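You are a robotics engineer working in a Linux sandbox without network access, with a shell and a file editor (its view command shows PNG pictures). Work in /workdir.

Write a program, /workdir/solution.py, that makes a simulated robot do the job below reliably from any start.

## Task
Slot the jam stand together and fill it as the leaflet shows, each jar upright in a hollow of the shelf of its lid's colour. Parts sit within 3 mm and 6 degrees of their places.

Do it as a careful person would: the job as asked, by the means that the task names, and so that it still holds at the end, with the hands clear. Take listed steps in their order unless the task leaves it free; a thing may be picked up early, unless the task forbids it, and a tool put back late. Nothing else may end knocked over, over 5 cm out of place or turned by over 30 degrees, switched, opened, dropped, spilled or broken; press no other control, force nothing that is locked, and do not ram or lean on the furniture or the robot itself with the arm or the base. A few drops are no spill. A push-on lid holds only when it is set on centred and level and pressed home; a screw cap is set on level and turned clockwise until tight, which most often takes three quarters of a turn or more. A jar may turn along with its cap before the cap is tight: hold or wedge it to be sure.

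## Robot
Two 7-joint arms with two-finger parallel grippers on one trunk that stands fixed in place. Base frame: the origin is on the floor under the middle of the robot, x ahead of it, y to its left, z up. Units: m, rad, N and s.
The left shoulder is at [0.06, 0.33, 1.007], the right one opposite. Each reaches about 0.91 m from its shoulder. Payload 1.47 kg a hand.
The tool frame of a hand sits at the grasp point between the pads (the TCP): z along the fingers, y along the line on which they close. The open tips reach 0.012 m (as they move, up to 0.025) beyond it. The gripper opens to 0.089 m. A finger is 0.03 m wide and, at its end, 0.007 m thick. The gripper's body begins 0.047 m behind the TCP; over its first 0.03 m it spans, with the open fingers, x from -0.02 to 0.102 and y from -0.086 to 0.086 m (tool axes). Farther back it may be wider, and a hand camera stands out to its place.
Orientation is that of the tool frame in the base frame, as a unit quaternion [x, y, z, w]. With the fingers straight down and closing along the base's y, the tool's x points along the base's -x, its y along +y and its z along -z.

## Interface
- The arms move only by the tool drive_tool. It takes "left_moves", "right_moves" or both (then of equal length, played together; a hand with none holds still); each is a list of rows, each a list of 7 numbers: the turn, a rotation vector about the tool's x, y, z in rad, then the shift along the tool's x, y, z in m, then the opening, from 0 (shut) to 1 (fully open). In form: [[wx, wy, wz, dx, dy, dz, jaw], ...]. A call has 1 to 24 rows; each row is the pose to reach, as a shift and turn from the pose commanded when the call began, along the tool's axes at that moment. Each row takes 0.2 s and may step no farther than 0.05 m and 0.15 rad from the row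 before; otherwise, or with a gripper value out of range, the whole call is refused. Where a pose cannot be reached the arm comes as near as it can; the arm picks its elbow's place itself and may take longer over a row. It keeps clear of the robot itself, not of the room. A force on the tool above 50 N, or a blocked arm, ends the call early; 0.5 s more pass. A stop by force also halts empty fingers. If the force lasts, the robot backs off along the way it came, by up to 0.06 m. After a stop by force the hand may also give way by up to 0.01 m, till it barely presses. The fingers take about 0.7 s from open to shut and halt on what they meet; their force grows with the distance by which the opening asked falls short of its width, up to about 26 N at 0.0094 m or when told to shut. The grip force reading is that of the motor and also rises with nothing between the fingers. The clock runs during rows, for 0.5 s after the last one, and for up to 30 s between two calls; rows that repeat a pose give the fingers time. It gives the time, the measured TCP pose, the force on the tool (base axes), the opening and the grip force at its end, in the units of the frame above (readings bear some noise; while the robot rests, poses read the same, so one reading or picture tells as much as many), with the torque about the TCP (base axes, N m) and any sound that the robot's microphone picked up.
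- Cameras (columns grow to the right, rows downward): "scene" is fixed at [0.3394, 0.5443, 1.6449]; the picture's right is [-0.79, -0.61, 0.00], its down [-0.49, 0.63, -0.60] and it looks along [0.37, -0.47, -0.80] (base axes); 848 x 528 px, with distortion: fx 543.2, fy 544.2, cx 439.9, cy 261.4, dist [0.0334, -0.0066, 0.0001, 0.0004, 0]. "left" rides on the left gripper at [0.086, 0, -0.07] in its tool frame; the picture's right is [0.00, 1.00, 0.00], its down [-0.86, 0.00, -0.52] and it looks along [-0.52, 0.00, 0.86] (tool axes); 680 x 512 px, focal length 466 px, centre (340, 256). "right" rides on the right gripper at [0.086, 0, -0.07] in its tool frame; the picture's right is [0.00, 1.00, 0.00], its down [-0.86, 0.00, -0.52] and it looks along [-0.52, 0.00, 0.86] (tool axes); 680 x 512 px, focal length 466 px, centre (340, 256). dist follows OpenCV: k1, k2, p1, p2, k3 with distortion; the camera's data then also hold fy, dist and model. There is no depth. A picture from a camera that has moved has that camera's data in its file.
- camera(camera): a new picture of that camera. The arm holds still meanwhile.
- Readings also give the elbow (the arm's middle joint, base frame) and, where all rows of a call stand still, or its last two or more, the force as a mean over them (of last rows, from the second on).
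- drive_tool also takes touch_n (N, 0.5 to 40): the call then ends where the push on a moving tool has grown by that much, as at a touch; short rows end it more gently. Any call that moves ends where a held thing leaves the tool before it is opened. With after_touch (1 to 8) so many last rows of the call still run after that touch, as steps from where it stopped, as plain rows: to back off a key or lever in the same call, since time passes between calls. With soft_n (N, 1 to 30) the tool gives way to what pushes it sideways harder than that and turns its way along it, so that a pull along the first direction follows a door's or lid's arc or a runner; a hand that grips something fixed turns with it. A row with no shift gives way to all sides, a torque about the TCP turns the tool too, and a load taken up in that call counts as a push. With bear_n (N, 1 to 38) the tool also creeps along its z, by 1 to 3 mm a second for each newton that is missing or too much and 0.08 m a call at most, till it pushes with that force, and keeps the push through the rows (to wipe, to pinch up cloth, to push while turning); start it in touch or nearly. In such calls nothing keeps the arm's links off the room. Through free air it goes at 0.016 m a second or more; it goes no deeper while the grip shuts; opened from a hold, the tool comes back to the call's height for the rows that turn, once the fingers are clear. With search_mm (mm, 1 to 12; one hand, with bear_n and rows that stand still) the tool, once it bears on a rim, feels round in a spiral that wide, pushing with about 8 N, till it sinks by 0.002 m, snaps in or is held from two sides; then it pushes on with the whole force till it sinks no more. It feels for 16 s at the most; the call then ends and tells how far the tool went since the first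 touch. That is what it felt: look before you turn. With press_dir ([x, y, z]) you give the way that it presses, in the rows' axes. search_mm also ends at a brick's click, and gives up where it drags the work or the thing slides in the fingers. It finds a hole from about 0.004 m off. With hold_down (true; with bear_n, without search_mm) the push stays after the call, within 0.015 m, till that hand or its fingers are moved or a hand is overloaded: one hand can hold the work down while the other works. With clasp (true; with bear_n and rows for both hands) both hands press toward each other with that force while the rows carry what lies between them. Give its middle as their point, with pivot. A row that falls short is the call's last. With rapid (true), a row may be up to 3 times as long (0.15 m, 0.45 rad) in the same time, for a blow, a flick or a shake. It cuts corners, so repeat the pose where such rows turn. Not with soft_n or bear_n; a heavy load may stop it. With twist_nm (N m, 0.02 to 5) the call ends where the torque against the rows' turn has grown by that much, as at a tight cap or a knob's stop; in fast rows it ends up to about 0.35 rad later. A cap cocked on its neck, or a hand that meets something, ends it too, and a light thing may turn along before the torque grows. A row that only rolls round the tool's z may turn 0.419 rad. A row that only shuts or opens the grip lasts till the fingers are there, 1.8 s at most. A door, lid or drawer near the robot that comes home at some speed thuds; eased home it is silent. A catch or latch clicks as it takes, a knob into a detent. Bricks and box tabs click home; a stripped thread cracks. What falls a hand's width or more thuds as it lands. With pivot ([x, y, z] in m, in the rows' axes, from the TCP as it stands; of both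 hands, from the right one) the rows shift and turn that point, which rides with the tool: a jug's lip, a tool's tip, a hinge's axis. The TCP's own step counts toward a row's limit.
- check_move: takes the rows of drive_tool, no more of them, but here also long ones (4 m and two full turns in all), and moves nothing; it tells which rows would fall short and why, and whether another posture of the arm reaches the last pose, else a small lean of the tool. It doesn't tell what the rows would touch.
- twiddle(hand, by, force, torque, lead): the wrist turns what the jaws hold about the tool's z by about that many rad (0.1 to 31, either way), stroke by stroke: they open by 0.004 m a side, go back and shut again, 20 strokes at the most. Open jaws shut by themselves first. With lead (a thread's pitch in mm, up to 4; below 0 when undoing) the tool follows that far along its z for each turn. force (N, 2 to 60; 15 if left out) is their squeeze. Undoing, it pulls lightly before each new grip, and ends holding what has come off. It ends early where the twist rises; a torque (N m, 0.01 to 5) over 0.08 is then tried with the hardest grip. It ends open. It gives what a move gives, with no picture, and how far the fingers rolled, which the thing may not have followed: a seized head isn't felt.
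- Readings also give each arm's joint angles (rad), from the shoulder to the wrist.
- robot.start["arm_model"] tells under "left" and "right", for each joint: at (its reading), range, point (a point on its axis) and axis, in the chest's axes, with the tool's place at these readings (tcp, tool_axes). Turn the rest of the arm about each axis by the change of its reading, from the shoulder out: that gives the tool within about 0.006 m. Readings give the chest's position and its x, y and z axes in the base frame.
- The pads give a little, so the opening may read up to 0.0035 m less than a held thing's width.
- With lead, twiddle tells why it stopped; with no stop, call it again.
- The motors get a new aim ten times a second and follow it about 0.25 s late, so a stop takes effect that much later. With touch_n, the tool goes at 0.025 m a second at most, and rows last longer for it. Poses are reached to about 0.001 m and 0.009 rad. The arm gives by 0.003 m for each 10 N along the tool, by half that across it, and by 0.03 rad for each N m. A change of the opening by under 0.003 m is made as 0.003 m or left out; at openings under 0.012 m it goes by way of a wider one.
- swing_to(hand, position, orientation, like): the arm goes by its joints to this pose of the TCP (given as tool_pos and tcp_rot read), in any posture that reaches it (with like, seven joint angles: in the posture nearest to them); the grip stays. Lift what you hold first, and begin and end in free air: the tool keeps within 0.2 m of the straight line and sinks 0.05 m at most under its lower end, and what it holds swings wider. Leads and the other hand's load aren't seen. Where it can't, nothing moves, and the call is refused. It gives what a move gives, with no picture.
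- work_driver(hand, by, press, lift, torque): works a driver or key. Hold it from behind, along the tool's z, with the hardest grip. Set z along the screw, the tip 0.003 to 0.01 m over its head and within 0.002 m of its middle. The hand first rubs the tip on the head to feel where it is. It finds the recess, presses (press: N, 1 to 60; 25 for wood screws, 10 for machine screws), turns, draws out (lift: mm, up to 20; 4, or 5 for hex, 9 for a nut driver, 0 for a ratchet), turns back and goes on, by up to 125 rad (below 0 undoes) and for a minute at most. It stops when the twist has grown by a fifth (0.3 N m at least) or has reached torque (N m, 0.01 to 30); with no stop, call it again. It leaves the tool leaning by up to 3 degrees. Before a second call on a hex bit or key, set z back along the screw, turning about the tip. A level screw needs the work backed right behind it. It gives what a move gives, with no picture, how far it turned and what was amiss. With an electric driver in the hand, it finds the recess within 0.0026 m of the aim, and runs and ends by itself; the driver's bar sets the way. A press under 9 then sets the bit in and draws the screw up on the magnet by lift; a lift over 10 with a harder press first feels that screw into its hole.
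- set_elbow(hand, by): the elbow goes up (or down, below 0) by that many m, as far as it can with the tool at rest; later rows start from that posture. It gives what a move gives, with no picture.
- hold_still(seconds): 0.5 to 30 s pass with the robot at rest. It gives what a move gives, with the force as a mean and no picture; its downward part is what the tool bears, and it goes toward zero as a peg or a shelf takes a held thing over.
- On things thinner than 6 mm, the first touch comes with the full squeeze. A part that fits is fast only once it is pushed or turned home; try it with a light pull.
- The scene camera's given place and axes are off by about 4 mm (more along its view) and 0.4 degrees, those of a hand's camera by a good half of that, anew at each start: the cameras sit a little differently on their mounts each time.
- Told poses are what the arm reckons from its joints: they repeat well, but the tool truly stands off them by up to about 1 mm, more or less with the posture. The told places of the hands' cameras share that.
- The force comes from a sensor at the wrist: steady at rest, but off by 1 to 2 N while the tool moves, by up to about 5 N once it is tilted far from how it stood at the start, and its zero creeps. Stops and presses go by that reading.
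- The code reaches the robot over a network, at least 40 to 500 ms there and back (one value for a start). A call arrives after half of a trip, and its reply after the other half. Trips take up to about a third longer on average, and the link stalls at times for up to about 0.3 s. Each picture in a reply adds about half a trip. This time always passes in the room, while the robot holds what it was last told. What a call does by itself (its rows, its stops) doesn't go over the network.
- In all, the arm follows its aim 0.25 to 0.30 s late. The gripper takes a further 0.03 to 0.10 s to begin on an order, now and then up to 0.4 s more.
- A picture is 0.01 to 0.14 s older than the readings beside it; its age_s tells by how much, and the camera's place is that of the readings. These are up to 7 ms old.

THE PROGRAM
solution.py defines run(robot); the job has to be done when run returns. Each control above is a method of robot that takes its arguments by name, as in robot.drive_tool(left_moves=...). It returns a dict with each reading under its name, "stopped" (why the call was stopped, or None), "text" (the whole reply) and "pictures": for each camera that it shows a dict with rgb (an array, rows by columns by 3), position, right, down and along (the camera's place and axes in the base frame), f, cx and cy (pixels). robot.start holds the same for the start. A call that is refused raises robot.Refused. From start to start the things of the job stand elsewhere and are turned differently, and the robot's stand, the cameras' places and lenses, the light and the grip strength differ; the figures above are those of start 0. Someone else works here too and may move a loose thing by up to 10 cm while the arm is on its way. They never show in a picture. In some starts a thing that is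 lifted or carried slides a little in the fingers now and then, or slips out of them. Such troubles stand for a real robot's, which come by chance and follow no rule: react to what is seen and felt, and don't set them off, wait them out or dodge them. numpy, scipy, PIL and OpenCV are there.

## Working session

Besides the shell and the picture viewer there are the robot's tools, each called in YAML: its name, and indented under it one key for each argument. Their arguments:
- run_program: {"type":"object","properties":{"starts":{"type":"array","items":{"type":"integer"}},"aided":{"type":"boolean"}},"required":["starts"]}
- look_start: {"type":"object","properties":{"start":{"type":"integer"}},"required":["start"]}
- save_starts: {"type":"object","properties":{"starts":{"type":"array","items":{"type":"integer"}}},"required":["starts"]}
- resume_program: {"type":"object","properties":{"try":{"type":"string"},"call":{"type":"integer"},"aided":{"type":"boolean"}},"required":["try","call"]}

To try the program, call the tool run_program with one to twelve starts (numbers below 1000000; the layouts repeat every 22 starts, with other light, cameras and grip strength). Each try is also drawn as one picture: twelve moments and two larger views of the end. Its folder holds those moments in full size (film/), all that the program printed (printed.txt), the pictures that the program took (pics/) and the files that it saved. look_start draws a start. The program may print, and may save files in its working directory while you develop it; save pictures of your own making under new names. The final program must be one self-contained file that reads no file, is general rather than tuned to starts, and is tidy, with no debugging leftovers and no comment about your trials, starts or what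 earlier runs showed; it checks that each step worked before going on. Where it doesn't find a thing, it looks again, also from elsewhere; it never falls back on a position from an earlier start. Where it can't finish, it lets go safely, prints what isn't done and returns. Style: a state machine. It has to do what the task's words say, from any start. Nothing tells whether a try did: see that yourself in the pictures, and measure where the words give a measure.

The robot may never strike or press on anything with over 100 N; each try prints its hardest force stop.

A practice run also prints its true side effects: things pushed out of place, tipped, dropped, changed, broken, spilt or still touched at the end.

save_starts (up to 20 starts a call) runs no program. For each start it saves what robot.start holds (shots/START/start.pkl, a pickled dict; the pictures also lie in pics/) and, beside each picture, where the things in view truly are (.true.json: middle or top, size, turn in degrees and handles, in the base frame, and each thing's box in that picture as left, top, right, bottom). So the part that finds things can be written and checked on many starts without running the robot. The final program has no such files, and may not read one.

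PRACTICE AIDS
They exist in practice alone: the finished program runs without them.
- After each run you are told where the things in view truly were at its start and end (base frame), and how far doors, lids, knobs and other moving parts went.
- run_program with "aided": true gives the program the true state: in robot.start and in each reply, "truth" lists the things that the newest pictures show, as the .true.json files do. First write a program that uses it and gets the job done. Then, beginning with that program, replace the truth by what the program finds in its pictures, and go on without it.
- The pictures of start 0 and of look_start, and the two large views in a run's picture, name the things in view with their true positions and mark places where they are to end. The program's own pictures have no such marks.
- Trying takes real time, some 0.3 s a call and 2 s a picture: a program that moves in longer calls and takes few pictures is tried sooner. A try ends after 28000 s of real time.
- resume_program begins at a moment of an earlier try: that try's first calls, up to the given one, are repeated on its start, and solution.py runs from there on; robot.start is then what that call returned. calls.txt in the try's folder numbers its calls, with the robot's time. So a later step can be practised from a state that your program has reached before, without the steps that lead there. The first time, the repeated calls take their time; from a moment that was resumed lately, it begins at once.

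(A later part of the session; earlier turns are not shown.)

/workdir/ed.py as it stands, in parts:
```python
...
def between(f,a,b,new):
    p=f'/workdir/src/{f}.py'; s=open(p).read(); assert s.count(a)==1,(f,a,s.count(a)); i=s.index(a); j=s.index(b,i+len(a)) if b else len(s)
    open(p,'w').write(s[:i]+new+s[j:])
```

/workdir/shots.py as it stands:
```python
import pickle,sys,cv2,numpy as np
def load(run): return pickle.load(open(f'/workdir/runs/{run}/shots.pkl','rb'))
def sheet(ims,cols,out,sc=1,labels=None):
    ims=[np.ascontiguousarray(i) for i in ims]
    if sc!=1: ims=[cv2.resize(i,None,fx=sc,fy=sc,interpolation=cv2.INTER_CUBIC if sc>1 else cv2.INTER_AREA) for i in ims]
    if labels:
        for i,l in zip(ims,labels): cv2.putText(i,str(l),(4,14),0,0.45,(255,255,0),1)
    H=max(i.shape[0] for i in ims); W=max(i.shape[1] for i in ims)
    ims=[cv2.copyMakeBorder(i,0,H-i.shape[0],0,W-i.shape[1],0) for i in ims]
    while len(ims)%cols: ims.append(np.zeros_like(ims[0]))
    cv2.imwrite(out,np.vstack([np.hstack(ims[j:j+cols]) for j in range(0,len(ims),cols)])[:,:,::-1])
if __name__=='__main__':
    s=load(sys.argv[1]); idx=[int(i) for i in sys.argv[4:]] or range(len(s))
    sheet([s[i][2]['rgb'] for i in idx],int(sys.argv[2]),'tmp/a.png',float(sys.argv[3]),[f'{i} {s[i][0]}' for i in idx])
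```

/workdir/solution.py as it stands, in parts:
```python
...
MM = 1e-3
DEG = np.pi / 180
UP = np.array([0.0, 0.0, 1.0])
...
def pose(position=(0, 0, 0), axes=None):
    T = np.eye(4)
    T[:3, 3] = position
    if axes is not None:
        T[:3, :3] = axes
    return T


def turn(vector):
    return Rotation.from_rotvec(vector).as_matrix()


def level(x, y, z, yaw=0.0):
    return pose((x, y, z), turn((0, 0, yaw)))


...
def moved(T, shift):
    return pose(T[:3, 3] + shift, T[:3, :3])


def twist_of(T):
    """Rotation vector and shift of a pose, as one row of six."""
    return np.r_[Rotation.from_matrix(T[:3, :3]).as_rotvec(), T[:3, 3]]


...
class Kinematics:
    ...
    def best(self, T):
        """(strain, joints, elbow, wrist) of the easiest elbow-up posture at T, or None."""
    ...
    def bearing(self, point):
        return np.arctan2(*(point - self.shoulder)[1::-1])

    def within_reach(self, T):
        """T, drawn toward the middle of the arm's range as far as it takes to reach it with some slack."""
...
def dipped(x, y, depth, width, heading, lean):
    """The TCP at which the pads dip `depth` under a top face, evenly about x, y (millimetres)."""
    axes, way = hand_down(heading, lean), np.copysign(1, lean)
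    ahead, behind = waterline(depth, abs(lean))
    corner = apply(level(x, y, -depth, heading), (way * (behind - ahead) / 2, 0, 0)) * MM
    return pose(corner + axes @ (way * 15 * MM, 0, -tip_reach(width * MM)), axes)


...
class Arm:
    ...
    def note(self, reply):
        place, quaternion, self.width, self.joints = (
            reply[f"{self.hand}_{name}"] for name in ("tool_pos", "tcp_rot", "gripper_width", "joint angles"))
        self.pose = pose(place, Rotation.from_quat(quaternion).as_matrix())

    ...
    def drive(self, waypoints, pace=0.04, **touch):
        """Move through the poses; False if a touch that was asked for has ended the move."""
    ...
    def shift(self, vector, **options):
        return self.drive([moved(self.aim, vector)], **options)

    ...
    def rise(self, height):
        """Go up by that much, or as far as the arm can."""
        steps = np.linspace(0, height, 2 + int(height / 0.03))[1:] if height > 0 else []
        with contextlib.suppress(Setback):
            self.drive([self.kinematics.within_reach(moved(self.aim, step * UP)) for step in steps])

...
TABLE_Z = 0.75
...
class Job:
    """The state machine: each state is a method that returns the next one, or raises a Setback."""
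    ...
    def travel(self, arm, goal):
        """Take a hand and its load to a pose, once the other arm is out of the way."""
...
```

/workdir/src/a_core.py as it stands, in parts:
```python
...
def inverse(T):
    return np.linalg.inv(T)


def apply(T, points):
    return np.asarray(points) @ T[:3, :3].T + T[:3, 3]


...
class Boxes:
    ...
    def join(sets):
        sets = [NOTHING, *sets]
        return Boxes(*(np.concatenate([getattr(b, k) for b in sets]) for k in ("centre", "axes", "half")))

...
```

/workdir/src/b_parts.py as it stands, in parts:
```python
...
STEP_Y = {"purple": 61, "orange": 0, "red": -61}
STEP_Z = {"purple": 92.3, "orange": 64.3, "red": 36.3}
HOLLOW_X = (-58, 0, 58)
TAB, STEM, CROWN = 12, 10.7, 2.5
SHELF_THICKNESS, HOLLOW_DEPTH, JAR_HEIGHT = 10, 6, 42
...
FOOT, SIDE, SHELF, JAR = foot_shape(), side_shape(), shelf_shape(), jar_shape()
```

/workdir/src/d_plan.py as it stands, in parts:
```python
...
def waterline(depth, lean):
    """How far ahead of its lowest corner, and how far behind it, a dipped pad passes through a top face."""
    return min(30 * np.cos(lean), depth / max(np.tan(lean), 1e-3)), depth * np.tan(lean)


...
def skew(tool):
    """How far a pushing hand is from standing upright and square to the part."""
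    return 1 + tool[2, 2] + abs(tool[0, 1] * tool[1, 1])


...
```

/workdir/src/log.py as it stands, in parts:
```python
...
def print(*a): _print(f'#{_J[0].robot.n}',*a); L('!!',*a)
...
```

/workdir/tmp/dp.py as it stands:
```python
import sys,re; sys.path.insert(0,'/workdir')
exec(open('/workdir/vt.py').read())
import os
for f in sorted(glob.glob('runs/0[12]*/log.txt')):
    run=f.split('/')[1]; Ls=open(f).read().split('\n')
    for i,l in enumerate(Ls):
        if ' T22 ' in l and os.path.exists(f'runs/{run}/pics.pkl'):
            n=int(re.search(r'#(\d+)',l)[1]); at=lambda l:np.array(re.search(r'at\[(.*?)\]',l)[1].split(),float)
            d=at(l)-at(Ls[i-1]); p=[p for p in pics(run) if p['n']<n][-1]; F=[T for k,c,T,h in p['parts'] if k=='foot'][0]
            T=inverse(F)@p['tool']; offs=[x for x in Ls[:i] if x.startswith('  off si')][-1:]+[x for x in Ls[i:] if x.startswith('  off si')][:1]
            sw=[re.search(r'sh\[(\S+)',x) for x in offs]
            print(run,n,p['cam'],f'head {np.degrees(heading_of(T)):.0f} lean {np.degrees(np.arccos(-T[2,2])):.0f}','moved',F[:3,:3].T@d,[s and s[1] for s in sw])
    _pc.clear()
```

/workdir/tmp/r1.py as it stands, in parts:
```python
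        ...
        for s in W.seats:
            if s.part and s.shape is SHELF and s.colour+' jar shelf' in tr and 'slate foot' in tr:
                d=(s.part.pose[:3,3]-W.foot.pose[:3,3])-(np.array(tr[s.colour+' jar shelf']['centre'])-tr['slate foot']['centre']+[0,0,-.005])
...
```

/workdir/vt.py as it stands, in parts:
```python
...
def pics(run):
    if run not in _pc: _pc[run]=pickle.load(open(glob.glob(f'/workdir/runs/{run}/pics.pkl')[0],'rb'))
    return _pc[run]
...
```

```bash
cd /workdir && sed -i "s#runs/0\[12\]\*/log.txt#runs/'+sys.argv[1]+'*/log.txt#" tmp/dp.py && python3 tmp/dp.py 032; cat > tmp/tz.py <<'EOF'
import sys,re; sys.path.insert(0,'/workdir')
exec(open('/workdir/vt.py').read())
run=sys.argv[1].replace('_','_start'); last=None
for i,p in enumerate(pics(run)):
    T={t['name']:t for t in p['truth'] or []}
    if 'slate foot' not in T or not int(sys.argv[2])<p['n']<int(sys.argv[3]): continue
    f=T['slate foot']; F=[q for k,c,q,h in p['parts'] if k=='foot'][0].copy(); F[:2,3]=f['centre'][:2]
    s=' '.join(f"{c} {apply(inverse(F),np.array(t['centre']))[0]*1e3:.0f} z{t['foot_top_z']} tilt{t.get('tilt')}" for c in('purple','orange','red') for t in [T.get(c+' jar shelf')] if t and t['centre'][2]>.79)
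    if s!=last: print(p['n'],p['state'],s)
    last=s
EOF
python3 tmp/tz.py 032_72 150 400
```

```text
032_start72 170 right head -90 lean 2 moved [ -4.37   0.59 -10.8 ] ['0.2', '-5.4']
032_start72 218 right head 180 lean 2 moved [ -2.21   0.01 -13.1 ] ['-0.7', '-2.7']
032_start72 311 right head 180 lean 2 moved [ -3.99  -0.18 -12.7 ] ['0.5', '-7.4']
032_start72 347 left head -90 lean 2 moved [ -0.67   0.74 -11.4 ] ['-4.1', '-4.5']
032_start74 243 right head 90 lean 3 moved [  0.74   0.71 -10.2 ] ['0.6', '6.1']
032_start77 169 right head -90 lean 4 moved [ -3.39   0.44 -10.  ] ['-0.8', '-4.8']
032_start78 386 right head -90 lean 1 moved [ 0.82  0.09 -9.8 ] ['-0.1', '4.8']
032_start79 121 right head 90 lean 1 moved [-0.84  0.82 -5.3 ] [None, None]
032_start80 226 right head 90 lean 2 moved [ -0.22   0.78 -10.2 ] ['0.5', '0.2']
152 check purple -0 z[0.862, 0.872] tilt0 orange 0 z[0.834, 0.848] tilt2
174 inspect purple -5 z[0.862, 0.872] tilt0 orange -4 z[0.834, 0.844] tilt0
190 inspect purple -4 z[0.862, 0.872] tilt0 orange -3 z[0.834, 0.847] tilt1
206 inspect purple -1 z[0.862, 0.872] tilt0 orange -1 z[0.834, 0.853] tilt2
222 inspect purple -3 z[0.862, 0.874] tilt0 orange -3 z[0.834, 0.844] tilt0
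239 inspect purple -2 z[0.862, 0.874] tilt1 orange -2 z[0.834, 0.844] tilt0
263 carry purple -2 z[0.862, 0.874] tilt1 orange -2 z[0.834, 0.844] tilt0 red -1 z[0.867, 0.877] tilt0
266 seat purple -2 z[0.862, 0.874] tilt1 orange -2 z[0.834, 0.844] tilt0 red -2 z[0.823, 0.834] tilt1
275 check purple -3 z[0.862, 0.872] tilt0 orange -3 z[0.834, 0.844] tilt0 red -2 z[0.806, 0.82] tilt4
299 inspect purple -0 z[0.862, 0.872] tilt0 orange 0 z[0.834, 0.852] tilt2 red -1 z[0.806, 0.82] tilt3
308 press purple -0 z[0.862, 0.872] tilt0 orange -0 z[0.834, 0.852] tilt2 red -1 z[0.806, 0.82] tilt3
315 inspect purple -7 z[0.862, 0.872] tilt0 orange -6 z[0.834, 0.844] tilt0 red -4 z[0.806, 0.82] tilt2
331 inspect purple -4 z[0.862, 0.872] tilt0 orange -3 z[0.834, 0.845] tilt0 red -2 z[0.807, 0.823] tilt2
355 inspect purple -7 z[0.862, 0.872] tilt0 orange -5 z[0.834, 0.845] tilt0 red -4 z[0.806, 0.817] tilt0
371 inspect purple -3 z[0.862, 0.872] tilt0 orange -3 z[0.834, 0.845] tilt0 red -2 z[0.806, 0.817] tilt0
```

```bash
cd /workdir; python3 - <<'EOF'
import pickle
L=pickle.load(open('layouts.pkl','rb'))[0]
for k,v in L.items():
    if 'jar' not in k: print(k,[(t['centre'],t.get('size')) for t in v][:1])
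EOF
cat > tmp/exp_give.py <<'EOF'

def run(robot):
    np.set_printoptions(precision=2,suppress=True,linewidth=200)
    job=Job(robot); arm=job.arms['right']; out=open('give.txt','w')
    for (x,y),ways in [((.38,-.33),[(0,0),(0,20)]),((.46,-.1),[(0,0),(0,20),(0,40),(90,0),(90,30),(-90,30)]),((.48,.13),[(0,0),(0,30),(0,45),(-90,20)]),((.5,.25),[(0,20),(0,45)])]:
        for head,lean in ways:
            b=arm.kinematics.bearing(np.array([x,y,0])); T=level(x,y,TABLE_Z)@dipped(0,0,-6,0,b+head*DEG,lean*DEG)
            if not arm.kinematics.best(T): continue
            arm.opening=0.; job.travel(arm,moved(T,.05*UP)); arm.drive([T],touch_n=3); arm.shift(-.012*UP,pace=.001,touch_n=1.5)
            R=turn(b*UP); A=arm.aim; p0=arm.pose[:3,3]; D=[];F=[]
            for d in [(0,0,-4),(0,0,-8),(-1.5,0,-8),(-3,0,-8),(-3,1.5,-8),(-3,0,-12),(-1.5,-1.5,-8),(-1,0,-4)]:
                arm.drive([moved(A,R@d*MM)]*3); r=robot.hold_still(seconds=.5); arm.note(r)
                D.append(R.T@(arm.pose[:3,3]-arm.aim[:3,3])*1e3); F.append(R.T@r['right_force'])
            print(repr(dict(xy=(x,y),head=head,lean=lean,q=list(map(float,arm.joints)),D=np.array(D).tolist(),F=np.array(F).tolist(),b=float(b))),file=out,flush=True)
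            arm.drive([moved(A,.06*UP)])
EOF
cat src/[a-z]_*.py tmp/exp_give.py > solution.py
```

```text
slate foot [([0.741, -0.071, 0.76], [0.23, 0.21, 0.02])]
stepped side [([0.715, 0.163, 0.815], [0.009, 0.183, 0.117])]
ribbed parts board [([0.733, 0.28, 0.759], [0.36, 0.24, 0.018])]
leaflet [([0.993, -0.005, 0.883], [0.42, 0.193, 0.265])]
```

run_program:
  starts: [0]
  aided: true

```text
start 0: the program ran to its end; ended at 327 s after 213 calls; force stops 0; side effects: none; picture: runs/033_start0/film.png
truly, at the start (base frame, m): slate foot middle [0.741, -0.071, 0.76], turned -13.0 degrees; stepped side middle [0.715, 0.163, 0.815], turned -99.0 degrees; stepped side middle [0.709, 0.119, 0.815], turned -99.0 degrees; red jar shelf middle [0.741, 0.329, 0.768], turned -9.0 degrees; red jam jar middle [0.632, -0.265, 0.776], turned -94.0 degrees; red jam jar middle [0.678, -0.384, 0.776], turned -134.0 degrees; red jam jar middle [0.736, -0.33, 0.776], turned -174.0 degrees; orange jar shelf middle [0.754, 0.416, 0.768], turned -9.0 degrees; orange jam jar middle [0.628, -0.323, 0.776], turned -54.0 degrees; orange jam jar middle [0.686, -0.268, 0.776], turned -94.0 degrees; orange jam jar middle [0.732, -0.388, 0.776], turned -134.0 degrees; purple jar shelf middle [0.727, 0.242, 0.768], turned -9.0 degrees; purple jam jar middle [0.625, -0.381, 0.776], turned -14.0 degrees; purple jam jar middle [0.682, -0.326, 0.776], turned -54.0 degrees; purple jam jar middle [0.746, -0.265, 0.776], turned -77.0 degrees; rimmed jar board middle [0.682, -0.326, 0.756], turned -94.0 degrees
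truly, at the end (base frame, m): slate foot middle [0.741, -0.071, 0.76], turned -13.0 degrees; stepped side middle [0.715, 0.163, 0.815], turned -99.0 degrees; stepped side middle [0.709, 0.119, 0.815], turned -99.0 degrees; red jar shelf middle [0.741, 0.329, 0.768], turned -9.0 degrees; red jam jar middle [0.632, -0.265, 0.776], turned -94.0 degrees; red jam jar middle [0.678, -0.384, 0.776], turned -134.0 degrees; red jam jar middle [0.736, -0.33, 0.776], turned -174.0 degrees; orange jar shelf middle [0.754, 0.416, 0.768], turned -9.0 degrees; orange jam jar middle [0.628, -0.323, 0.776], turned -54.0 degrees; orange jam jar middle [0.686, -0.268, 0.776], turned -94.0 degrees; orange jam jar middle [0.732, -0.388, 0.776], turned -134.0 degrees; purple jar shelf middle [0.727, 0.242, 0.768], turned -9.0 degrees; purple jam jar middle [0.625, -0.381, 0.776], turned -14.0 degrees; purple jam jar middle [0.682, -0.326, 0.776], turned -54.0 degrees; purple jam jar middle [0.746, -0.265, 0.776], turned -77.0 degrees; ribbed parts board middle [0.733, 0.28, 0.759], turned -99.0 degrees
```

```bash
cd /workdir && python3 - <<'EOF'
import numpy as np,glob
np.set_printoptions(precision=1,suppress=True,linewidth=200)
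for l in open(sorted(glob.glob('runs/*/give.txt'))[-1]):
    d=eval(l); D=np.array(d['D']);F=np.array(d['F'])
    print(d['xy'],d['head'],d['lean'],' '.join(f'D{D[k]} F{F[k]}' for k in(1,3,5)))
EOF
```

```text
(0.38, -0.33) 0 20 D[0.1 0.1 1.3] F[ 0.1 -0.2 -0.1] D[0.  0.2 1. ] F[ 0.2 -0.1  0. ] D[0.8 0.4 4.5] F[ 0.1 -0.1 -0.1]
(0.46, -0.1) 0 20 D[-0.  -0.1 -0.4] F[ 0.  -0.1 -0.1] D[ 0.6 -0.5 -0.2] F[ 0.3 -0.1  0. ] D[ 0.1  0.1 -0.2] F[ 0.3 -0.1  0. ]
(0.46, -0.1) 0 40 D[ 0.2 -0.1 -0.3] F[ 0.6 -0.3 -0.1] D[ 0.5 -0.4 -0. ] F[ 0.7 -0.3 -0.1] D[ 0.4  0.6 -0.2] F[ 0.6 -0.4  0. ]
(0.46, -0.1) 90 30 D[ 0.1 -0.4  0.1] F[0.3 0.2 0.4] D[ 0.   0.3 -0.1] F[ 0.4 -0.   0.3] D[0.3 0.2 0.1] F[ 0.2 -0.   0.4]
(0.46, -0.1) -90 30 D[ 1.   1.4 -1.2] F[-0.1 -0.   0.4] D[ 1.6  0.8 -1.1] F[-0.2 -0.1  0.3] D[ 0.9  1.2 -1.1] F[-0.1 -0.2  0.3]
(0.48, 0.13) 0 30 D[-0.4  2.6  2.7] F[ 0.3 -0.4  0. ] D[0.3 2.7 2.8] F[ 0.2 -0.4  0.1] D[0.2 2.5 2.4] F[ 0.4 -0.3  0.1]
(0.48, 0.13) 0 45 D[0.3 1.8 2.4] F[ 0.6 -0.5  0.1] D[-0.   2.6  2.1] F[ 0.8 -0.5  0.1] D[0.5 2.4 2.4] F[ 0.5 -0.6  0.1]
(0.48, 0.13) -90 20 D[ 0.3 -0.6 -0.2] F[-0.1 -0.2  0.2] D[ 0.3 -0.2 -0.4] F[ 0.1 -0.   0.3] D[ 0.5 -0.  -0.4] F[-0.1 -0.1  0.4]
(0.5, 0.25) 0 20 D[ 0.  -0.2 -0.4] F[ 0.2 -0.1  0. ] D[ 0.4 -0.4 -0.4] F[ 0.1 -0.2  0.3] D[-0.3 -0.3 -0.8] F[ 0.2 -0.1  0.2]
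(0.5, 0.25) 0 45 D[-0.2  0.2 -0.4] F[ 0.5 -0.6  0.1] D[ 0.2  0.  -0.6] F[ 0.5 -0.6  0.2] D[-0.1  0.1 -0.4] F[ 0.5 -0.9  0.2]
```

View /workdir/start0/pics/000_scene.png

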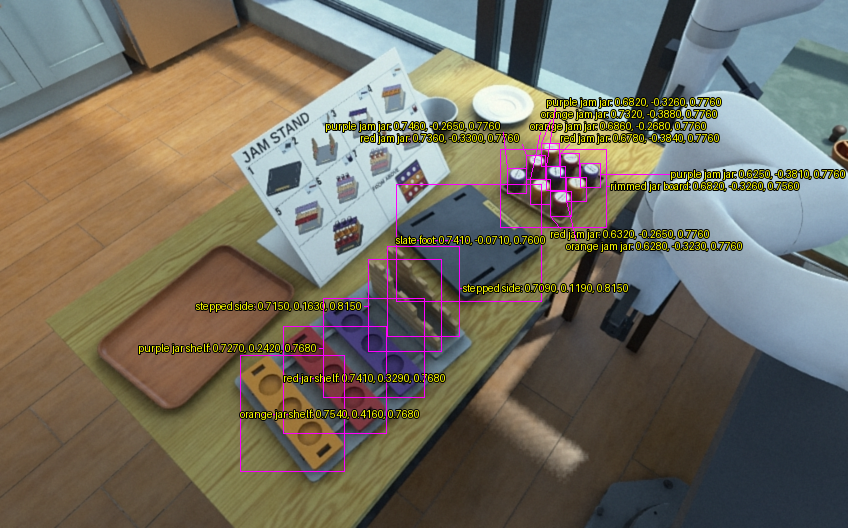

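```bash
cd /workdir && cat > tmp/exp_give.py <<'EOF'

def run(robot):
    job=Job(robot); out=open('give.txt','w')
    x,y,_=[t for t in robot.start['truth'] if 'foot' in t['name']][0]['centre']; x-=.02
    for hand in ('right','left'):
        arm=job.arms[hand]
        for head,lean in [(0,0),(0,20),(0,40),(90,0),(-90,20)]:
            b=arm.kinematics.bearing(np.array([x,y,0])); T=level(x,y,.777)@dipped(0,0,1,0,b+head*DEG,lean*DEG)
            if not arm.kinematics.best(T): continue
            arm.opening=0.; job.travel(arm,arm.kinematics.within_reach(moved(T,.18*UP))); arm.drive([moved(T,.02*UP)]); arm.shift(-.035*UP,pace=.002,touch_n=2)
            R=turn(b*UP); A=arm.aim; D=[];F=[]
            for d in [(0,0,-4),(0,0,-8),(-1.5,0,-8),(-3,0,-8),(-3,1.5,-8),(-3,0,-12),(-1.5,-1.5,-8),(-1,0,-4),(0,0,6)]:
                arm.drive([moved(A,R@d*MM)]*3); r=robot.hold_still(seconds=.5); arm.note(r)
                D.append(R.T@(arm.pose[:3,3]-arm.aim[:3,3])*1e3); F.append(R.T@r[hand+'_force'])
            print(repr(dict(r=float(np.linalg.norm((T[:3,3]-arm.kinematics.shoulder)[:2])),hand=hand,head=head,lean=lean,q=list(map(float,arm.joints)),D=np.array(D).tolist(),F=np.array(F).tolist(),b=float(b))),file=out,flush=True)
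            arm.rise(.18)
EOF
cat src/[a-z]_*.py tmp/exp_give.py > solution.py
```

```text
(no output)
```

run_program:
  starts: [0,6,1]
  aided: true

```text
start 0: the program crashed; ended at 23 s after 11 calls; force stops 0; side effects: rack foot is still touched; picture: runs/034_start0/film.png
truly, at the start (base frame, m): slate foot middle [0.741, -0.071, 0.76], turned -13.0 degrees; stepped side middle [0.715, 0.163, 0.815], turned -99.0 degrees; stepped side middle [0.709, 0.119, 0.815], turned -99.0 degrees; red jar shelf middle [0.741, 0.329, 0.768], turned -9.0 degrees; red jam jar middle [0.632, -0.265, 0.776], turned -94.0 degrees; red jam jar middle [0.678, -0.384, 0.776], turned -134.0 degrees; red jam jar middle [0.736, -0.33, 0.776], turned -174.0 degrees; orange jar shelf middle [0.754, 0.416, 0.768], turned -9.0 degrees; orange jam jar middle [0.628, -0.323, 0.776], turned -54.0 degrees; orange jam jar middle [0.686, -0.268, 0.776], turned -94.0 degrees; orange jam jar middle [0.732, -0.388, 0.776], turned -134.0 degrees; purple jar shelf middle [0.727, 0.242, 0.768], turned -9.0 degrees; purple jam jar middle [0.625, -0.381, 0.776], turned -14.0 degrees; purple jam jar middle [0.682, -0.326, 0.776], turned -54.0 degrees; purple jam jar middle [0.746, -0.265, 0.776], turned -77.0 degrees; rimmed jar board middle [0.682, -0.326, 0.756], turned -94.0 degrees
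truly, at the end (base frame, m): slate foot middle [0.741, -0.071, 0.76], turned -13.0 degrees; stepped side middle [0.715, 0.163, 0.815], turned -99.0 degrees; stepped side middle [0.709, 0.119, 0.815], turned -99.0 degrees; red jar shelf middle [0.741, 0.329, 0.768], turned -9.0 degrees; red jam jar middle [0.632, -0.265, 0.776], turned -94.0 degrees; red jam jar middle [0.678, -0.384, 0.776], turned -134.0 degrees; orange jar shelf middle [0.754, 0.416, 0.768], turned -9.0 degrees; orange jam jar middle [0.628, -0.323, 0.776], turned -54.0 degrees; orange jam jar middle [0.686, -0.268, 0.776], turned -94.0 degrees; orange jam jar middle [0.732, -0.388, 0.776], turned -134.0 degrees; purple jar shelf middle [0.727, 0.242, 0.768], turned -9.0 degrees; purple jam jar middle [0.625, -0.381, 0.776], turned -14.0 degrees; purple jam jar middle [0.682, -0.326, 0.776], turned -54.0 degrees; purple jam jar middle [0.746, -0.265, 0.776], turned -77.0 degrees; rimmed jar board middle [0.682, -0.326, 0.756], turned -94.0 degrees; leaflet middle [0.993, -0.005, 0.883], turned -91.0 degrees
Traceback (most recent call last):
  File "solution.py", line 2009, in run
    arm.drive([moved(A,R@d*MM)]*3); r=robot.hold_still(seconds=.5); arm.note(r)
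    ~~~~~~~~~^^^^^^^^^^^^^^^^^^^^^
  File "solution.py", line 994, in drive
    raise FellShort("the arm fell short")
<run_path>.FellShort: the arm fell short

start 6: the program crashed; ended at 26 s after 10 calls; force stops 0; side effects: rack foot is still touched; picture: runs/034_start6/film.png
truly, at the start (base frame, m): slate foot middle [0.6, -0.012, 0.76], turned -170.0 degrees; stepped side middle [0.566, 0.207, 0.815], turned -84.0 degrees; stepped side middle [0.571, 0.162, 0.815], turned -84.0 degrees; red jar shelf middle [0.548, 0.374, 0.768], turned 6.0 degrees; red jam jar middle [0.57, -0.19, 0.776], turned -87.0 degrees; red jam jar middle [0.629, -0.303, 0.776], turned -127.0 degrees; red jam jar middle [0.68, -0.243, 0.776], turned -167.0 degrees; orange jar shelf middle [0.539, 0.462, 0.768], turned 6.0 degrees; orange jam jar middle [0.573, -0.248, 0.776], turned -47.0 degrees; orange jam jar middle [0.624, -0.188, 0.776], turned -87.0 degrees; orange jam jar middle [0.683, -0.301, 0.776], turned -127.0 degrees; purple jar shelf middle [0.557, 0.287, 0.768], turned 6.0 degrees; purple jam jar middle [0.575, -0.306, 0.776], turned -7.0 degrees; purple jam jar middle [0.627, -0.245, 0.776], turned -47.0 degrees; purple jam jar middle [0.678, -0.185, 0.776], turned -87.0 degrees; rimmed jar board middle [0.627, -0.245, 0.756], turned -87.0 degrees
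truly, at the end (base frame, m): slate foot middle [0.6, -0.012, 0.76], turned -170.0 degrees; stepped side middle [0.566, 0.207, 0.815], turned -84.0 degrees; stepped side middle [0.571, 0.162, 0.815], turned -84.0 degrees; red jar shelf middle [0.548, 0.374, 0.768], turned 6.0 degrees; red jam jar middle [0.57, -0.19, 0.776], turned -87.0 degrees; red jam jar middle [0.629, -0.303, 0.776], turned -127.0 degrees; red jam jar middle [0.68, -0.243, 0.776], turned -167.0 degrees; orange jar shelf middle [0.539, 0.462, 0.768], turned 6.0 degrees; orange jam jar middle [0.573, -0.248, 0.776], turned -47.0 degrees; orange jam jar middle [0.624, -0.188, 0.776], turned -87.0 degrees; orange jam jar middle [0.683, -0.301, 0.776], turned -127.0 degrees; purple jar shelf middle [0.557, 0.287, 0.768], turned 6.0 degrees; purple jam jar middle [0.575, -0.306, 0.776], turned -7.0 degrees; purple jam jar middle [0.627, -0.245, 0.776], turned -47.0 degrees; purple jam jar middle [0.678, -0.185, 0.776], turned -87.0 degrees; rimmed jar board middle [0.627, -0.245, 0.756], turned -87.0 degrees
Traceback (most recent call last):
  File "solution.py", line 2009, in run
    arm.drive([moved(A,R@d*MM)]*3); r=robot.hold_still(seconds=.5); arm.note(r)
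    ~~~~~~~~~^^^^^^^^^^^^^^^^^^^^^
  File "solution.py", line 994, in drive
    raise FellShort("the arm fell short")
<run_path>.FellShort: the arm fell short

start 1: the program crashed; ended at 25 s after 10 calls; force stops 0; side effects: rack foot is still touched; picture: runs/034_start1/film.png
truly, at the start (base frame, m): slate foot middle [0.494, -0.031, 0.76], turned -173.0 degrees; stepped side middle [0.42, 0.192, 0.815], turned -79.0 degrees; stepped side middle [0.428, 0.148, 0.815], turned -79.0 degrees; red jar shelf middle [0.389, 0.358, 0.768], turned 11.0 degrees; red jam jar middle [0.461, -0.227, 0.776], turned -72.0 degrees; red jam jar middle [0.549, -0.321, 0.776], turned -112.0 degrees; red jam jar middle [0.582, -0.249, 0.776], turned -152.0 degrees; orange jar shelf middle [0.373, 0.444, 0.768], turned 11.0 degrees; orange jam jar middle [0.479, -0.282, 0.776], turned -32.0 degrees; orange jam jar middle [0.512, -0.21, 0.776], turned -72.0 degrees; orange jam jar middle [0.6, -0.304, 0.776], turned -112.0 degrees; purple jar shelf middle [0.405, 0.271, 0.768], turned 11.0 degrees; purple jam jar middle [0.497, -0.338, 0.776], turned 8.0 degrees; purple jam jar middle [0.53, -0.266, 0.776], turned -32.0 degrees; purple jam jar middle [0.563, -0.193, 0.776], turned -72.0 degrees; rimmed jar board middle [0.53, -0.266, 0.756], turned -72.0 degrees
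truly, at the end (base frame, m): slate foot middle [0.494, -0.031, 0.76], turned -173.0 degrees; stepped side middle [0.42, 0.192, 0.815], turned -79.0 degrees; stepped side middle [0.428, 0.148, 0.815], turned -79.0 degrees; red jar shelf middle [0.389, 0.358, 0.768], turned 11.0 degrees; red jam jar middle [0.461, -0.227, 0.776], turned -72.0 degrees; red jam jar middle [0.549, -0.321, 0.776], turned -112.0 degrees; red jam jar middle [0.582, -0.249, 0.776], turned -152.0 degrees; orange jar shelf middle [0.373, 0.444, 0.768], turned 11.0 degrees; orange jam jar middle [0.479, -0.282, 0.776], turned -32.0 degrees; orange jam jar middle [0.512, -0.21, 0.776], turned -72.0 degrees; orange jam jar middle [0.6, -0.304, 0.776], turned -112.0 degrees; purple jar shelf middle [0.405, 0.271, 0.768], turned 11.0 degrees; purple jam jar middle [0.497, -0.338, 0.776], turned 8.0 degrees; purple jam jar middle [0.53, -0.266, 0.776], turned -32.0 degrees; purple jam jar middle [0.563, -0.193, 0.776], turned -72.0 degrees; rimmed jar board middle [0.53, -0.266, 0.756], turned -72.0 degrees
Traceback (most recent call last):
  File "solution.py", line 2009, in run
    arm.drive([moved(A,R@d*MM)]*3); r=robot.hold_still(seconds=.5); arm.note(r)
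    ~~~~~~~~~^^^^^^^^^^^^^^^^^^^^^
  File "solution.py", line 994, in drive
    raise FellShort("the arm fell short")
<run_path>.FellShort: the arm fell short
```

```bash
cd /workdir && python3 - <<'EOF'
import numpy as np,glob
np.set_printoptions(precision=1,suppress=True,linewidth=200)
for f in sorted(glob.glob('runs/034*/give.txt')):
  for l in open(f):
    d=eval(l); D=np.array(d['D']);F=np.array(d['F']); F=F[:-1]-F[-1]; D=D[:-1]
    C=np.linalg.lstsq(F,D,rcond=None)[0].T
    print(f"{d['r']:.2f}",d['hand'][0],d['head'],d['lean'],' '.join(f'D{D[k]} F{F[k]}' for k in(1,5)),'C10',C[:,2]*10,np.diag(C)[:2]*10)
EOF
```

```text
(no output)
```

```bash
cd /workdir && python3 - <<'EOF'
s=open('tmp/exp_give.py').read()
s=s.replace("arm.drive([moved(A,R@d*MM)]*3); r=","G=moved(A,R@d*MM); robot.drive_tool(**{hand+'_moves':[[*twist_of(inverse(arm.aim)@G).tolist(),0.]]*3}); arm.aim=G; r=")
open('tmp/exp_give.py','w').write(s)
EOF
cat src/[a-z]_*.py tmp/exp_give.py > solution.py
```

```text
(no output)
```

run_program:
  starts: [0,6,1]
  aided: true

```text
start 0: the program ran to its end; ended at 247 s after 164 calls; force stops 0; side effects: none; picture: runs/035_start0/film.png
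truly, at the start (base frame, m): slate foot middle [0.741, -0.071, 0.76], turned -13.0 degrees; stepped side middle [0.715, 0.163, 0.815], turned -99.0 degrees; stepped side middle [0.709, 0.119, 0.815], turned -99.0 degrees; red jar shelf middle [0.741, 0.329, 0.768], turned -9.0 degrees; red jam jar middle [0.632, -0.265, 0.776], turned -94.0 degrees; red jam jar middle [0.678, -0.384, 0.776], turned -134.0 degrees; red jam jar middle [0.736, -0.33, 0.776], turned -174.0 degrees; orange jar shelf middle [0.754, 0.416, 0.768], turned -9.0 degrees; orange jam jar middle [0.628, -0.323, 0.776], turned -54.0 degrees; orange jam jar middle [0.686, -0.268, 0.776], turned -94.0 degrees; orange jam jar middle [0.732, -0.388, 0.776], turned -134.0 degrees; purple jar shelf middle [0.727, 0.242, 0.768], turned -9.0 degrees; purple jam jar middle [0.625, -0.381, 0.776], turned -14.0 degrees; purple jam jar middle [0.682, -0.326, 0.776], turned -54.0 degrees; purple jam jar middle [0.746, -0.265, 0.776], turned -77.0 degrees; rimmed jar board middle [0.682, -0.326, 0.756], turned -94.0 degrees
truly, at the end (base frame, m): slate foot middle [0.741, -0.071, 0.76], turned -13.0 degrees; stepped side middle [0.715, 0.163, 0.815], turned -99.0 degrees; stepped side middle [0.709, 0.119, 0.815], turned -99.0 degrees; red jar shelf middle [0.741, 0.329, 0.768], turned -9.0 degrees; red jam jar middle [0.632, -0.265, 0.776], turned -94.0 degrees; orange jar shelf middle [0.754, 0.416, 0.768], turned -9.0 degrees; orange jam jar middle [0.686, -0.268, 0.776], turned -94.0 degrees; purple jar shelf middle [0.727, 0.242, 0.768], turned -9.0 degrees; purple jam jar middle [0.625, -0.381, 0.776], turned -14.0 degrees; purple jam jar middle [0.746, -0.265, 0.776], turned -77.0 degrees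; leaflet middle [0.993, -0.005, 0.883], turned -91.0 degrees; rimmed jar board middle [0.682, -0.326, 0.756], turned -94.0 degrees; ribbed parts board middle [0.733, 0.28, 0.759], turned -99.0 degrees; coffee cup middle [1.026, -0.309, 0.784], turned 3.0 degrees

start 6: the program ran to its end; ended at 372 s after 232 calls; force stops 0; side effects: none; picture: runs/035_start6/film.png
truly, at the start (base frame, m): slate foot middle [0.6, -0.012, 0.76], turned -170.0 degrees; stepped side middle [0.566, 0.207, 0.815], turned -84.0 degrees; stepped side middle [0.571, 0.162, 0.815], turned -84.0 degrees; red jar shelf middle [0.548, 0.374, 0.768], turned 6.0 degrees; red jam jar middle [0.57, -0.19, 0.776], turned -87.0 degrees; red jam jar middle [0.629, -0.303, 0.776], turned -127.0 degrees; red jam jar middle [0.68, -0.243, 0.776], turned -167.0 degrees; orange jar shelf middle [0.539, 0.462, 0.768], turned 6.0 degrees; orange jam jar middle [0.573, -0.248, 0.776], turned -47.0 degrees; orange jam jar middle [0.624, -0.188, 0.776], turned -87.0 degrees; orange jam jar middle [0.683, -0.301, 0.776], turned -127.0 degrees; purple jar shelf middle [0.557, 0.287, 0.768], turned 6.0 degrees; purple jam jar middle [0.575, -0.306, 0.776], turned -7.0 degrees; purple jam jar middle [0.627, -0.245, 0.776], turned -47.0 degrees; purple jam jar middle [0.678, -0.185, 0.776], turned -87.0 degrees; rimmed jar board middle [0.627, -0.245, 0.756], turned -87.0 degrees
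truly, at the end (base frame, m): slate foot middle [0.6, -0.012, 0.76], turned -170.0 degrees; stepped side middle [0.566, 0.207, 0.815], turned -84.0 degrees; stepped side middle [0.571, 0.162, 0.815], turned -84.0 degrees; red jar shelf middle [0.548, 0.374, 0.768], turned 6.0 degrees; red jam jar middle [0.57, -0.19, 0.776], turned -87.0 degrees; red jam jar middle [0.629, -0.303, 0.776], turned -127.0 degrees; red jam jar middle [0.68, -0.243, 0.776], turned -167.0 degrees; orange jar shelf middle [0.539, 0.462, 0.768], turned 6.0 degrees; orange jam jar middle [0.573, -0.248, 0.776], turned -47.0 degrees; orange jam jar middle [0.624, -0.188, 0.776], turned -87.0 degrees; orange jam jar middle [0.683, -0.301, 0.776], turned -127.0 degrees; purple jar shelf middle [0.557, 0.287, 0.768], turned 6.0 degrees; purple jam jar middle [0.575, -0.306, 0.776], turned -7.0 degrees; purple jam jar middle [0.627, -0.245, 0.776], turned -47.0 degrees; purple jam jar middle [0.678, -0.185, 0.776], turned -87.0 degrees; leaflet middle [0.846, 0.097, 0.883], turned -82.0 degrees

start 1: the program ran to its end; ended at 351 s after 233 calls; force stops 0; side effects: none; picture: runs/035_start1/film.png
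truly, at the start (base frame, m): slate foot middle [0.494, -0.031, 0.76], turned -173.0 degrees; stepped side middle [0.42, 0.192, 0.815], turned -79.0 degrees; stepped side middle [0.428, 0.148, 0.815], turned -79.0 degrees; red jar shelf middle [0.389, 0.358, 0.768], turned 11.0 degrees; red jam jar middle [0.461, -0.227, 0.776], turned -72.0 degrees; red jam jar middle [0.549, -0.321, 0.776], turned -112.0 degrees; red jam jar middle [0.582, -0.249, 0.776], turned -152.0 degrees; orange jar shelf middle [0.373, 0.444, 0.768], turned 11.0 degrees; orange jam jar middle [0.479, -0.282, 0.776], turned -32.0 degrees; orange jam jar middle [0.512, -0.21, 0.776], turned -72.0 degrees; orange jam jar middle [0.6, -0.304, 0.776], turned -112.0 degrees; purple jar shelf middle [0.405, 0.271, 0.768], turned 11.0 degrees; purple jam jar middle [0.497, -0.338, 0.776], turned 8.0 degrees; purple jam jar middle [0.53, -0.266, 0.776], turned -32.0 degrees; purple jam jar middle [0.563, -0.193, 0.776], turned -72.0 degrees; rimmed jar board middle [0.53, -0.266, 0.756], turned -72.0 degrees
truly, at the end (base frame, m): slate foot middle [0.432, -0.011, 0.76], turned -173.0 degrees; stepped side middle [0.42, 0.192, 0.815], turned -79.0 degrees; stepped side middle [0.428, 0.148, 0.815], turned -79.0 degrees; red jar shelf middle [0.389, 0.358, 0.768], turned 11.0 degrees; red jam jar middle [0.461, -0.227, 0.776], turned -72.0 degrees; red jam jar middle [0.549, -0.321, 0.776], turned -112.0 degrees; red jam jar middle [0.582, -0.249, 0.776], turned -152.0 degrees; orange jar shelf middle [0.373, 0.444, 0.768], turned 11.0 degrees; orange jam jar middle [0.479, -0.282, 0.776], turned -32.0 degrees; orange jam jar middle [0.6, -0.304, 0.776], turned -112.0 degrees; purple jar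 shelf middle [0.405, 0.271, 0.768], turned 11.0 degrees; purple jam jar middle [0.497, -0.338, 0.776], turned 8.0 degrees; purple jam jar middle [0.53, -0.266, 0.776], turned -32.0 degrees; purple jam jar middle [0.563, -0.193, 0.776], turned -72.0 degrees; rimmed jar board middle [0.53, -0.266, 0.756], turned -72.0 degrees; leaflet middle [0.724, 0.135, 0.883], turned -76.0 degrees
```

```bash
cd /workdir && cat > tmp/gv.py <<'EOF'
import numpy as np,glob
np.set_printoptions(precision=1,suppress=True,linewidth=200)
for f in sorted(glob.glob('runs/035*/give.txt')):
  for l in open(f):
    d=eval(l); D=np.array(d['D']);F=np.array(d['F']); F=F[:-1]-F[-1]; D=D[:-1]
    C=np.linalg.lstsq(F,D,rcond=None)[0].T
    print(f"{d['r']:.2f}",d['hand'][0],d['head'],d['lean'],' '.join(f'D{D[k]} F{F[k]}' for k in(1,5)),'C10',C[:,2]*10,np.diag(C)[:2]*10)
EOF
python3 tmp/gv.py
```

```text
0.71 r 0 0 D[ 0.4 -0.3  8. ] F[-5.  -0.1 10.7] D[ 3.  -0.2 12.2] F[-0.2 -0.5 13.3] C10 [2.3 0.  9.1] [4.3 8.3]
0.71 r 0 20 D[ 0.9 -0.4  7.8] F[-5.4 -0.1  9.9] D[ 3.7 -0.3 11.9] F[-2.4 -0.2 12.5] C10 [ 3.7 -0.2 10.3] [5.1 8.5]
0.71 r 0 40 D[ 1.  -0.1  8.1] F[-5.5 -0.1 10.2] D[ 3.7 -0.1 12. ] F[-2.1 -0.1 12.6] C10 [3.8 0.1 9.8] [ 5.6 12.3]
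0.71 r 90 0 D[ 1.4 -0.2  8.1] F[-3.7  0.6 10. ] D[ 4.2 -0.2 12.1] F[-1.4  0.1 13. ] C10 [ 3.7 -0.5  9.5] [5.3 7.8]
0.71 r -90 20 D[1.1 0.1 8. ] F[-4.4 -0.4  9.9] D[ 3.8  0.1 12.1] F[-1.4 -1.2 13.6] C10 [3.  0.8 9.1] [4.  8.6]
0.78 l 0 20 D[ 1.2 -0.3  8. ] F[-4.  -0.4  8.4] D[ 3.5 -0.2 12. ] F[-0.9 -0.2 11. ] C10 [ 4.  -0.  11.3] [4.5 9.2]
0.77 l 0 40 D[1.  0.3 8. ] F[-2.8  0.5  8.1] D[ 3.2  0.3 11.9] F[-1.6  0.1 11.1] C10 [ 3.6 -0.1 11.2] [5.3 8.5]
0.51 r 0 0 D[0.6 0.  7.9] F[-9.   1.1 17.7] D[ 3.6  0.  12. ] F[-3.7  1.2 22. ] C10 [ 2.5 -0.4  5.7] [4.2 6.5]
0.52 r 0 20 D[0.4 0.1 8. ] F[-8.2  0.8 18.4] D[ 3.2  0.1 12. ] F[-5.9  0.8 23.7] C10 [ 2.6 -0.3  5.9] [5.3 9.4]
0.51 r 0 40 D[0.3 0.3 7.9] F[-6.2  1.4 17.1] D[ 3.   0.3 11.9] F[-3.9  0.6 22.5] C10 [2.5 0.  5.8] [6.3 6.9]
0.51 r 90 0 D[1.  0.5 8.1] F[-5.5 -2.1 16.3] D[ 3.9  0.6 12.2] F[-3.8 -2.  22. ] C10 [2.6 1.2 6.1] [6.1 8.4]
0.51 r -90 20 D[-0.  -0.1  8. ] F[-8.7 -0.8 16.6] D[ 3.  -0.1 11.9] F[-6.5 -1.7 21.9] C10 [3.3 1.1 6.3] [6.4 8.2]
0.55 l 0 0 D[ 1.  -0.1  8.2] F[-5.  -0.1 13.2] D[ 4.  -0.1 12.2] F[-1.4  0.2 17.5] C10 [ 2.8 -0.1  7.2] [5.1 9.3]
0.55 l 0 20 D[0.4 0.4 8. ] F[-6.   0.6 13.4] D[ 3.2  0.4 12. ] F[-4.8  0.7 17.5] C10 [ 3.6 -0.   7.7] [6.9 7. ]
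0.55 l 0 40 D[0.6 0.  8. ] F[-5.   1.2 13.4] D[ 3.3  0.  11.9] F[-2.9 -0.2 17.7] C10 [ 3.2 -0.1  7.3] [6.7 6.6]
0.55 l 90 0 D[ 1.2 -0.2  7.9] F[-5.6  0.2 13.9] D[ 4.2 -0.2 11.9] F[-3.5 -0.1 16.7] C10 [ 3.5 -0.1  7.3] [5.5 9.6]
0.55 l -90 20 D[0.3 0.3 8. ] F[-8.5 -0.3 15.4] D[ 3.2  0.3 12. ] F[-5.2  0.  20.3] C10 [ 3.1 -0.1  6.7] [5.4 8.2]
0.61 r 0 0 D[ 0.5 -0.2  7.9] F[-7.1  0.7 14.1] D[ 3.4 -0.1 11.9] F[-1.   0.4 17. ] C10 [ 2.3 -0.3  7. ] [3.8 9.9]
0.61 r 0 20 D[0.6 1.1 8.1] F[-5.6  1.  13. ] D[ 3.4  1.1 12.1] F[-2.2  0.9 17. ] C10 [2.7 0.5 7.5] [5.3 7.3]
0.61 r 0 40 D[0.2 0.5 8. ] F[-5.8  1.1 14.6] D[ 2.9  0.5 11.9] F[-3.   1.1 18.9] C10 [ 2.2 -0.2  6.7] [4.4 8.2]
0.61 r 90 0 D[0.9 0.5 7.8] F[-5.6  0.8 12.8] D[ 3.8  0.6 11.9] F[-1.5  0.4 16.7] C10 [ 3.1 -0.   7.4] [5.6 8. ]
0.61 r -90 20 D[0.2 0.1 7.9] F[-6.9  1.2 13.4] D[ 3.   0.2 12. ] F[-3.4  1.2 17.4] C10 [ 2.5 -0.6  7.4] [4.3 7.2]
0.62 l 0 0 D[0.9 0.  8. ] F[-4.6  0.2 11.9] D[ 3.9 -0.  12. ] F[-3.4  0.1 16.1] C10 [3.6 0.4 8.4] [6.5 9.6]
0.63 l 0 20 D[ 0.8 -0.2  8. ] F[-5.1  0.5 11.6] D[ 3.6 -0.2 12.1] F[-3.6  0.4 15.1] C10 [ 3.6 -0.4  8.9] [6.2 8.8]
0.62 l 0 40 D[0.7 0.5 8. ] F[-6.5  0.3 12.1] D[ 3.4  0.4 11.9] F[-3.5  0.4 15. ] C10 [ 3.6 -0.2  8.6] [5.6 8.5]
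0.62 l 90 0 D[ 1.8 -0.1  7.9] F[-5.   0.4 12.3] D[ 4.6 -0.1 11.9] F[-2.1 -0.7 14.9] C10 [4.1 0.4 8.4] [ 5.9 10. ]
0.62 l -90 20 D[0.9 0.3 8. ] F[-5.4  0.4 12.9] D[ 3.7  0.3 12. ] F[-3.9 -0.1 17.3] C10 [3.3 0.1 7.5] [5.3 9.8]
```

```bash
cd /workdir; python3 - <<'EOF'
exec(open('/workdir/ed.py').read())
between('d_plan','@dataclass(eq=False)\nclass Push:','def skew(tool):','''@dataclass(eq=False)
class Push:
    """A way to move one spot of a seated part with the shut fingers; all in the part's frame."""
    spot: np.ndarray
    way: np.ndarray
    tools: list             # TCP poses that stand off by PUSH_GAP


PUSH_GAP = 3 * MM


def pushes(tops, sunk, half_length):
    """Down on the top spots, and sideways level with the first; at the ends or in the hollows (millimetres)."""
    def tools(x, y, z, depth, headings):
        return [level(0, 0, z * MM) @ dipped(x, y, depth, 0, heading * DEG, lean * DEG)
                for heading in headings for lean in (0, 20, 40)]

    off = PUSH_GAP / MM
    for x, y, z in tops:
        down = tools(x, y, z + sunk + off, sunk, range(0, 360, 45))
        down += tools(np.copysign(half_length, x), y, z + 0.5 + off, 0.5, (-90, 90)) if x else []
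        yield Push(np.array([x, y, z]) * MM, -UP, down)
    _, y, z = tops[0]
    for way in (-1, 1):
        sideways = tools(-way * (half_length + 7 + off), y, z, 5.5, (-90, 90))
        sideways += [dipped(x + way * (18.7 - off - sum(waterline(4.5, lean)) / 2), y, 4.5, 0, np.pi * (way > 0), lean)
                     for x, _, _ in tops for lean in (20 * DEG, 35 * DEG) if x]
        yield Push(np.array([0, y, z]) * MM, np.array([way, 0, 0]), sideways)


PUSHES = {SIDE: list(pushes([(0, STEP_Y[c], STEP_Z[c] + STEM + CROWN) for c in ("purple", "red")], 0.5, 4.5)),
          SHELF: list(pushes([(x, 0, 0) for x in HOLLOW_X[::2]], HOLLOW_DEPTH, 110))}


''')
EOF
git diff --no-index --stat old/src_028/d_plan.py src/d_plan.py | tail -1; sed -n '/^PUSHES/,/^def way_out/p' src/d_plan.py; cat ed.py
```

```text
PUSHES = {SIDE: list(pushes([(0, STEP_Y[c], STEP_Z[c] + STEM + CROWN) for c in ("purple", "red")], 0.5, 4.5)),
          SHELF: list(pushes([(x, 0, 0) for x in HOLLOW_X[::2]], HOLLOW_DEPTH, 110))}


def skew(tool):
    """How far a pushing hand is from standing upright and square to the part."""
    return 1 + tool[2, 2] + abs(tool[0, 1] * tool[1, 1])


def way_out(tool):
def sub(f,*pairs):
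    p=f'/workdir/src/{f}.py'; s=open(p).read()
    for a,b in zip(pairs[::2],pairs[1::2]):
        assert s.count(a)==1,(f,s.count(a),a[:80]); s=s.replace(a,b)
    open(p,'w').write(s)
def between(f,a,b,new):
    p=f'/workdir/src/{f}.py'; s=open(p).read(); assert s.count(a)==1,(f,a,s.count(a)); i=s.index(a); j=s.index(b,i+len(a)) if b else len(s)
    open(p,'w').write(s[:i]+new+s[j:])bash: git: command not found
```

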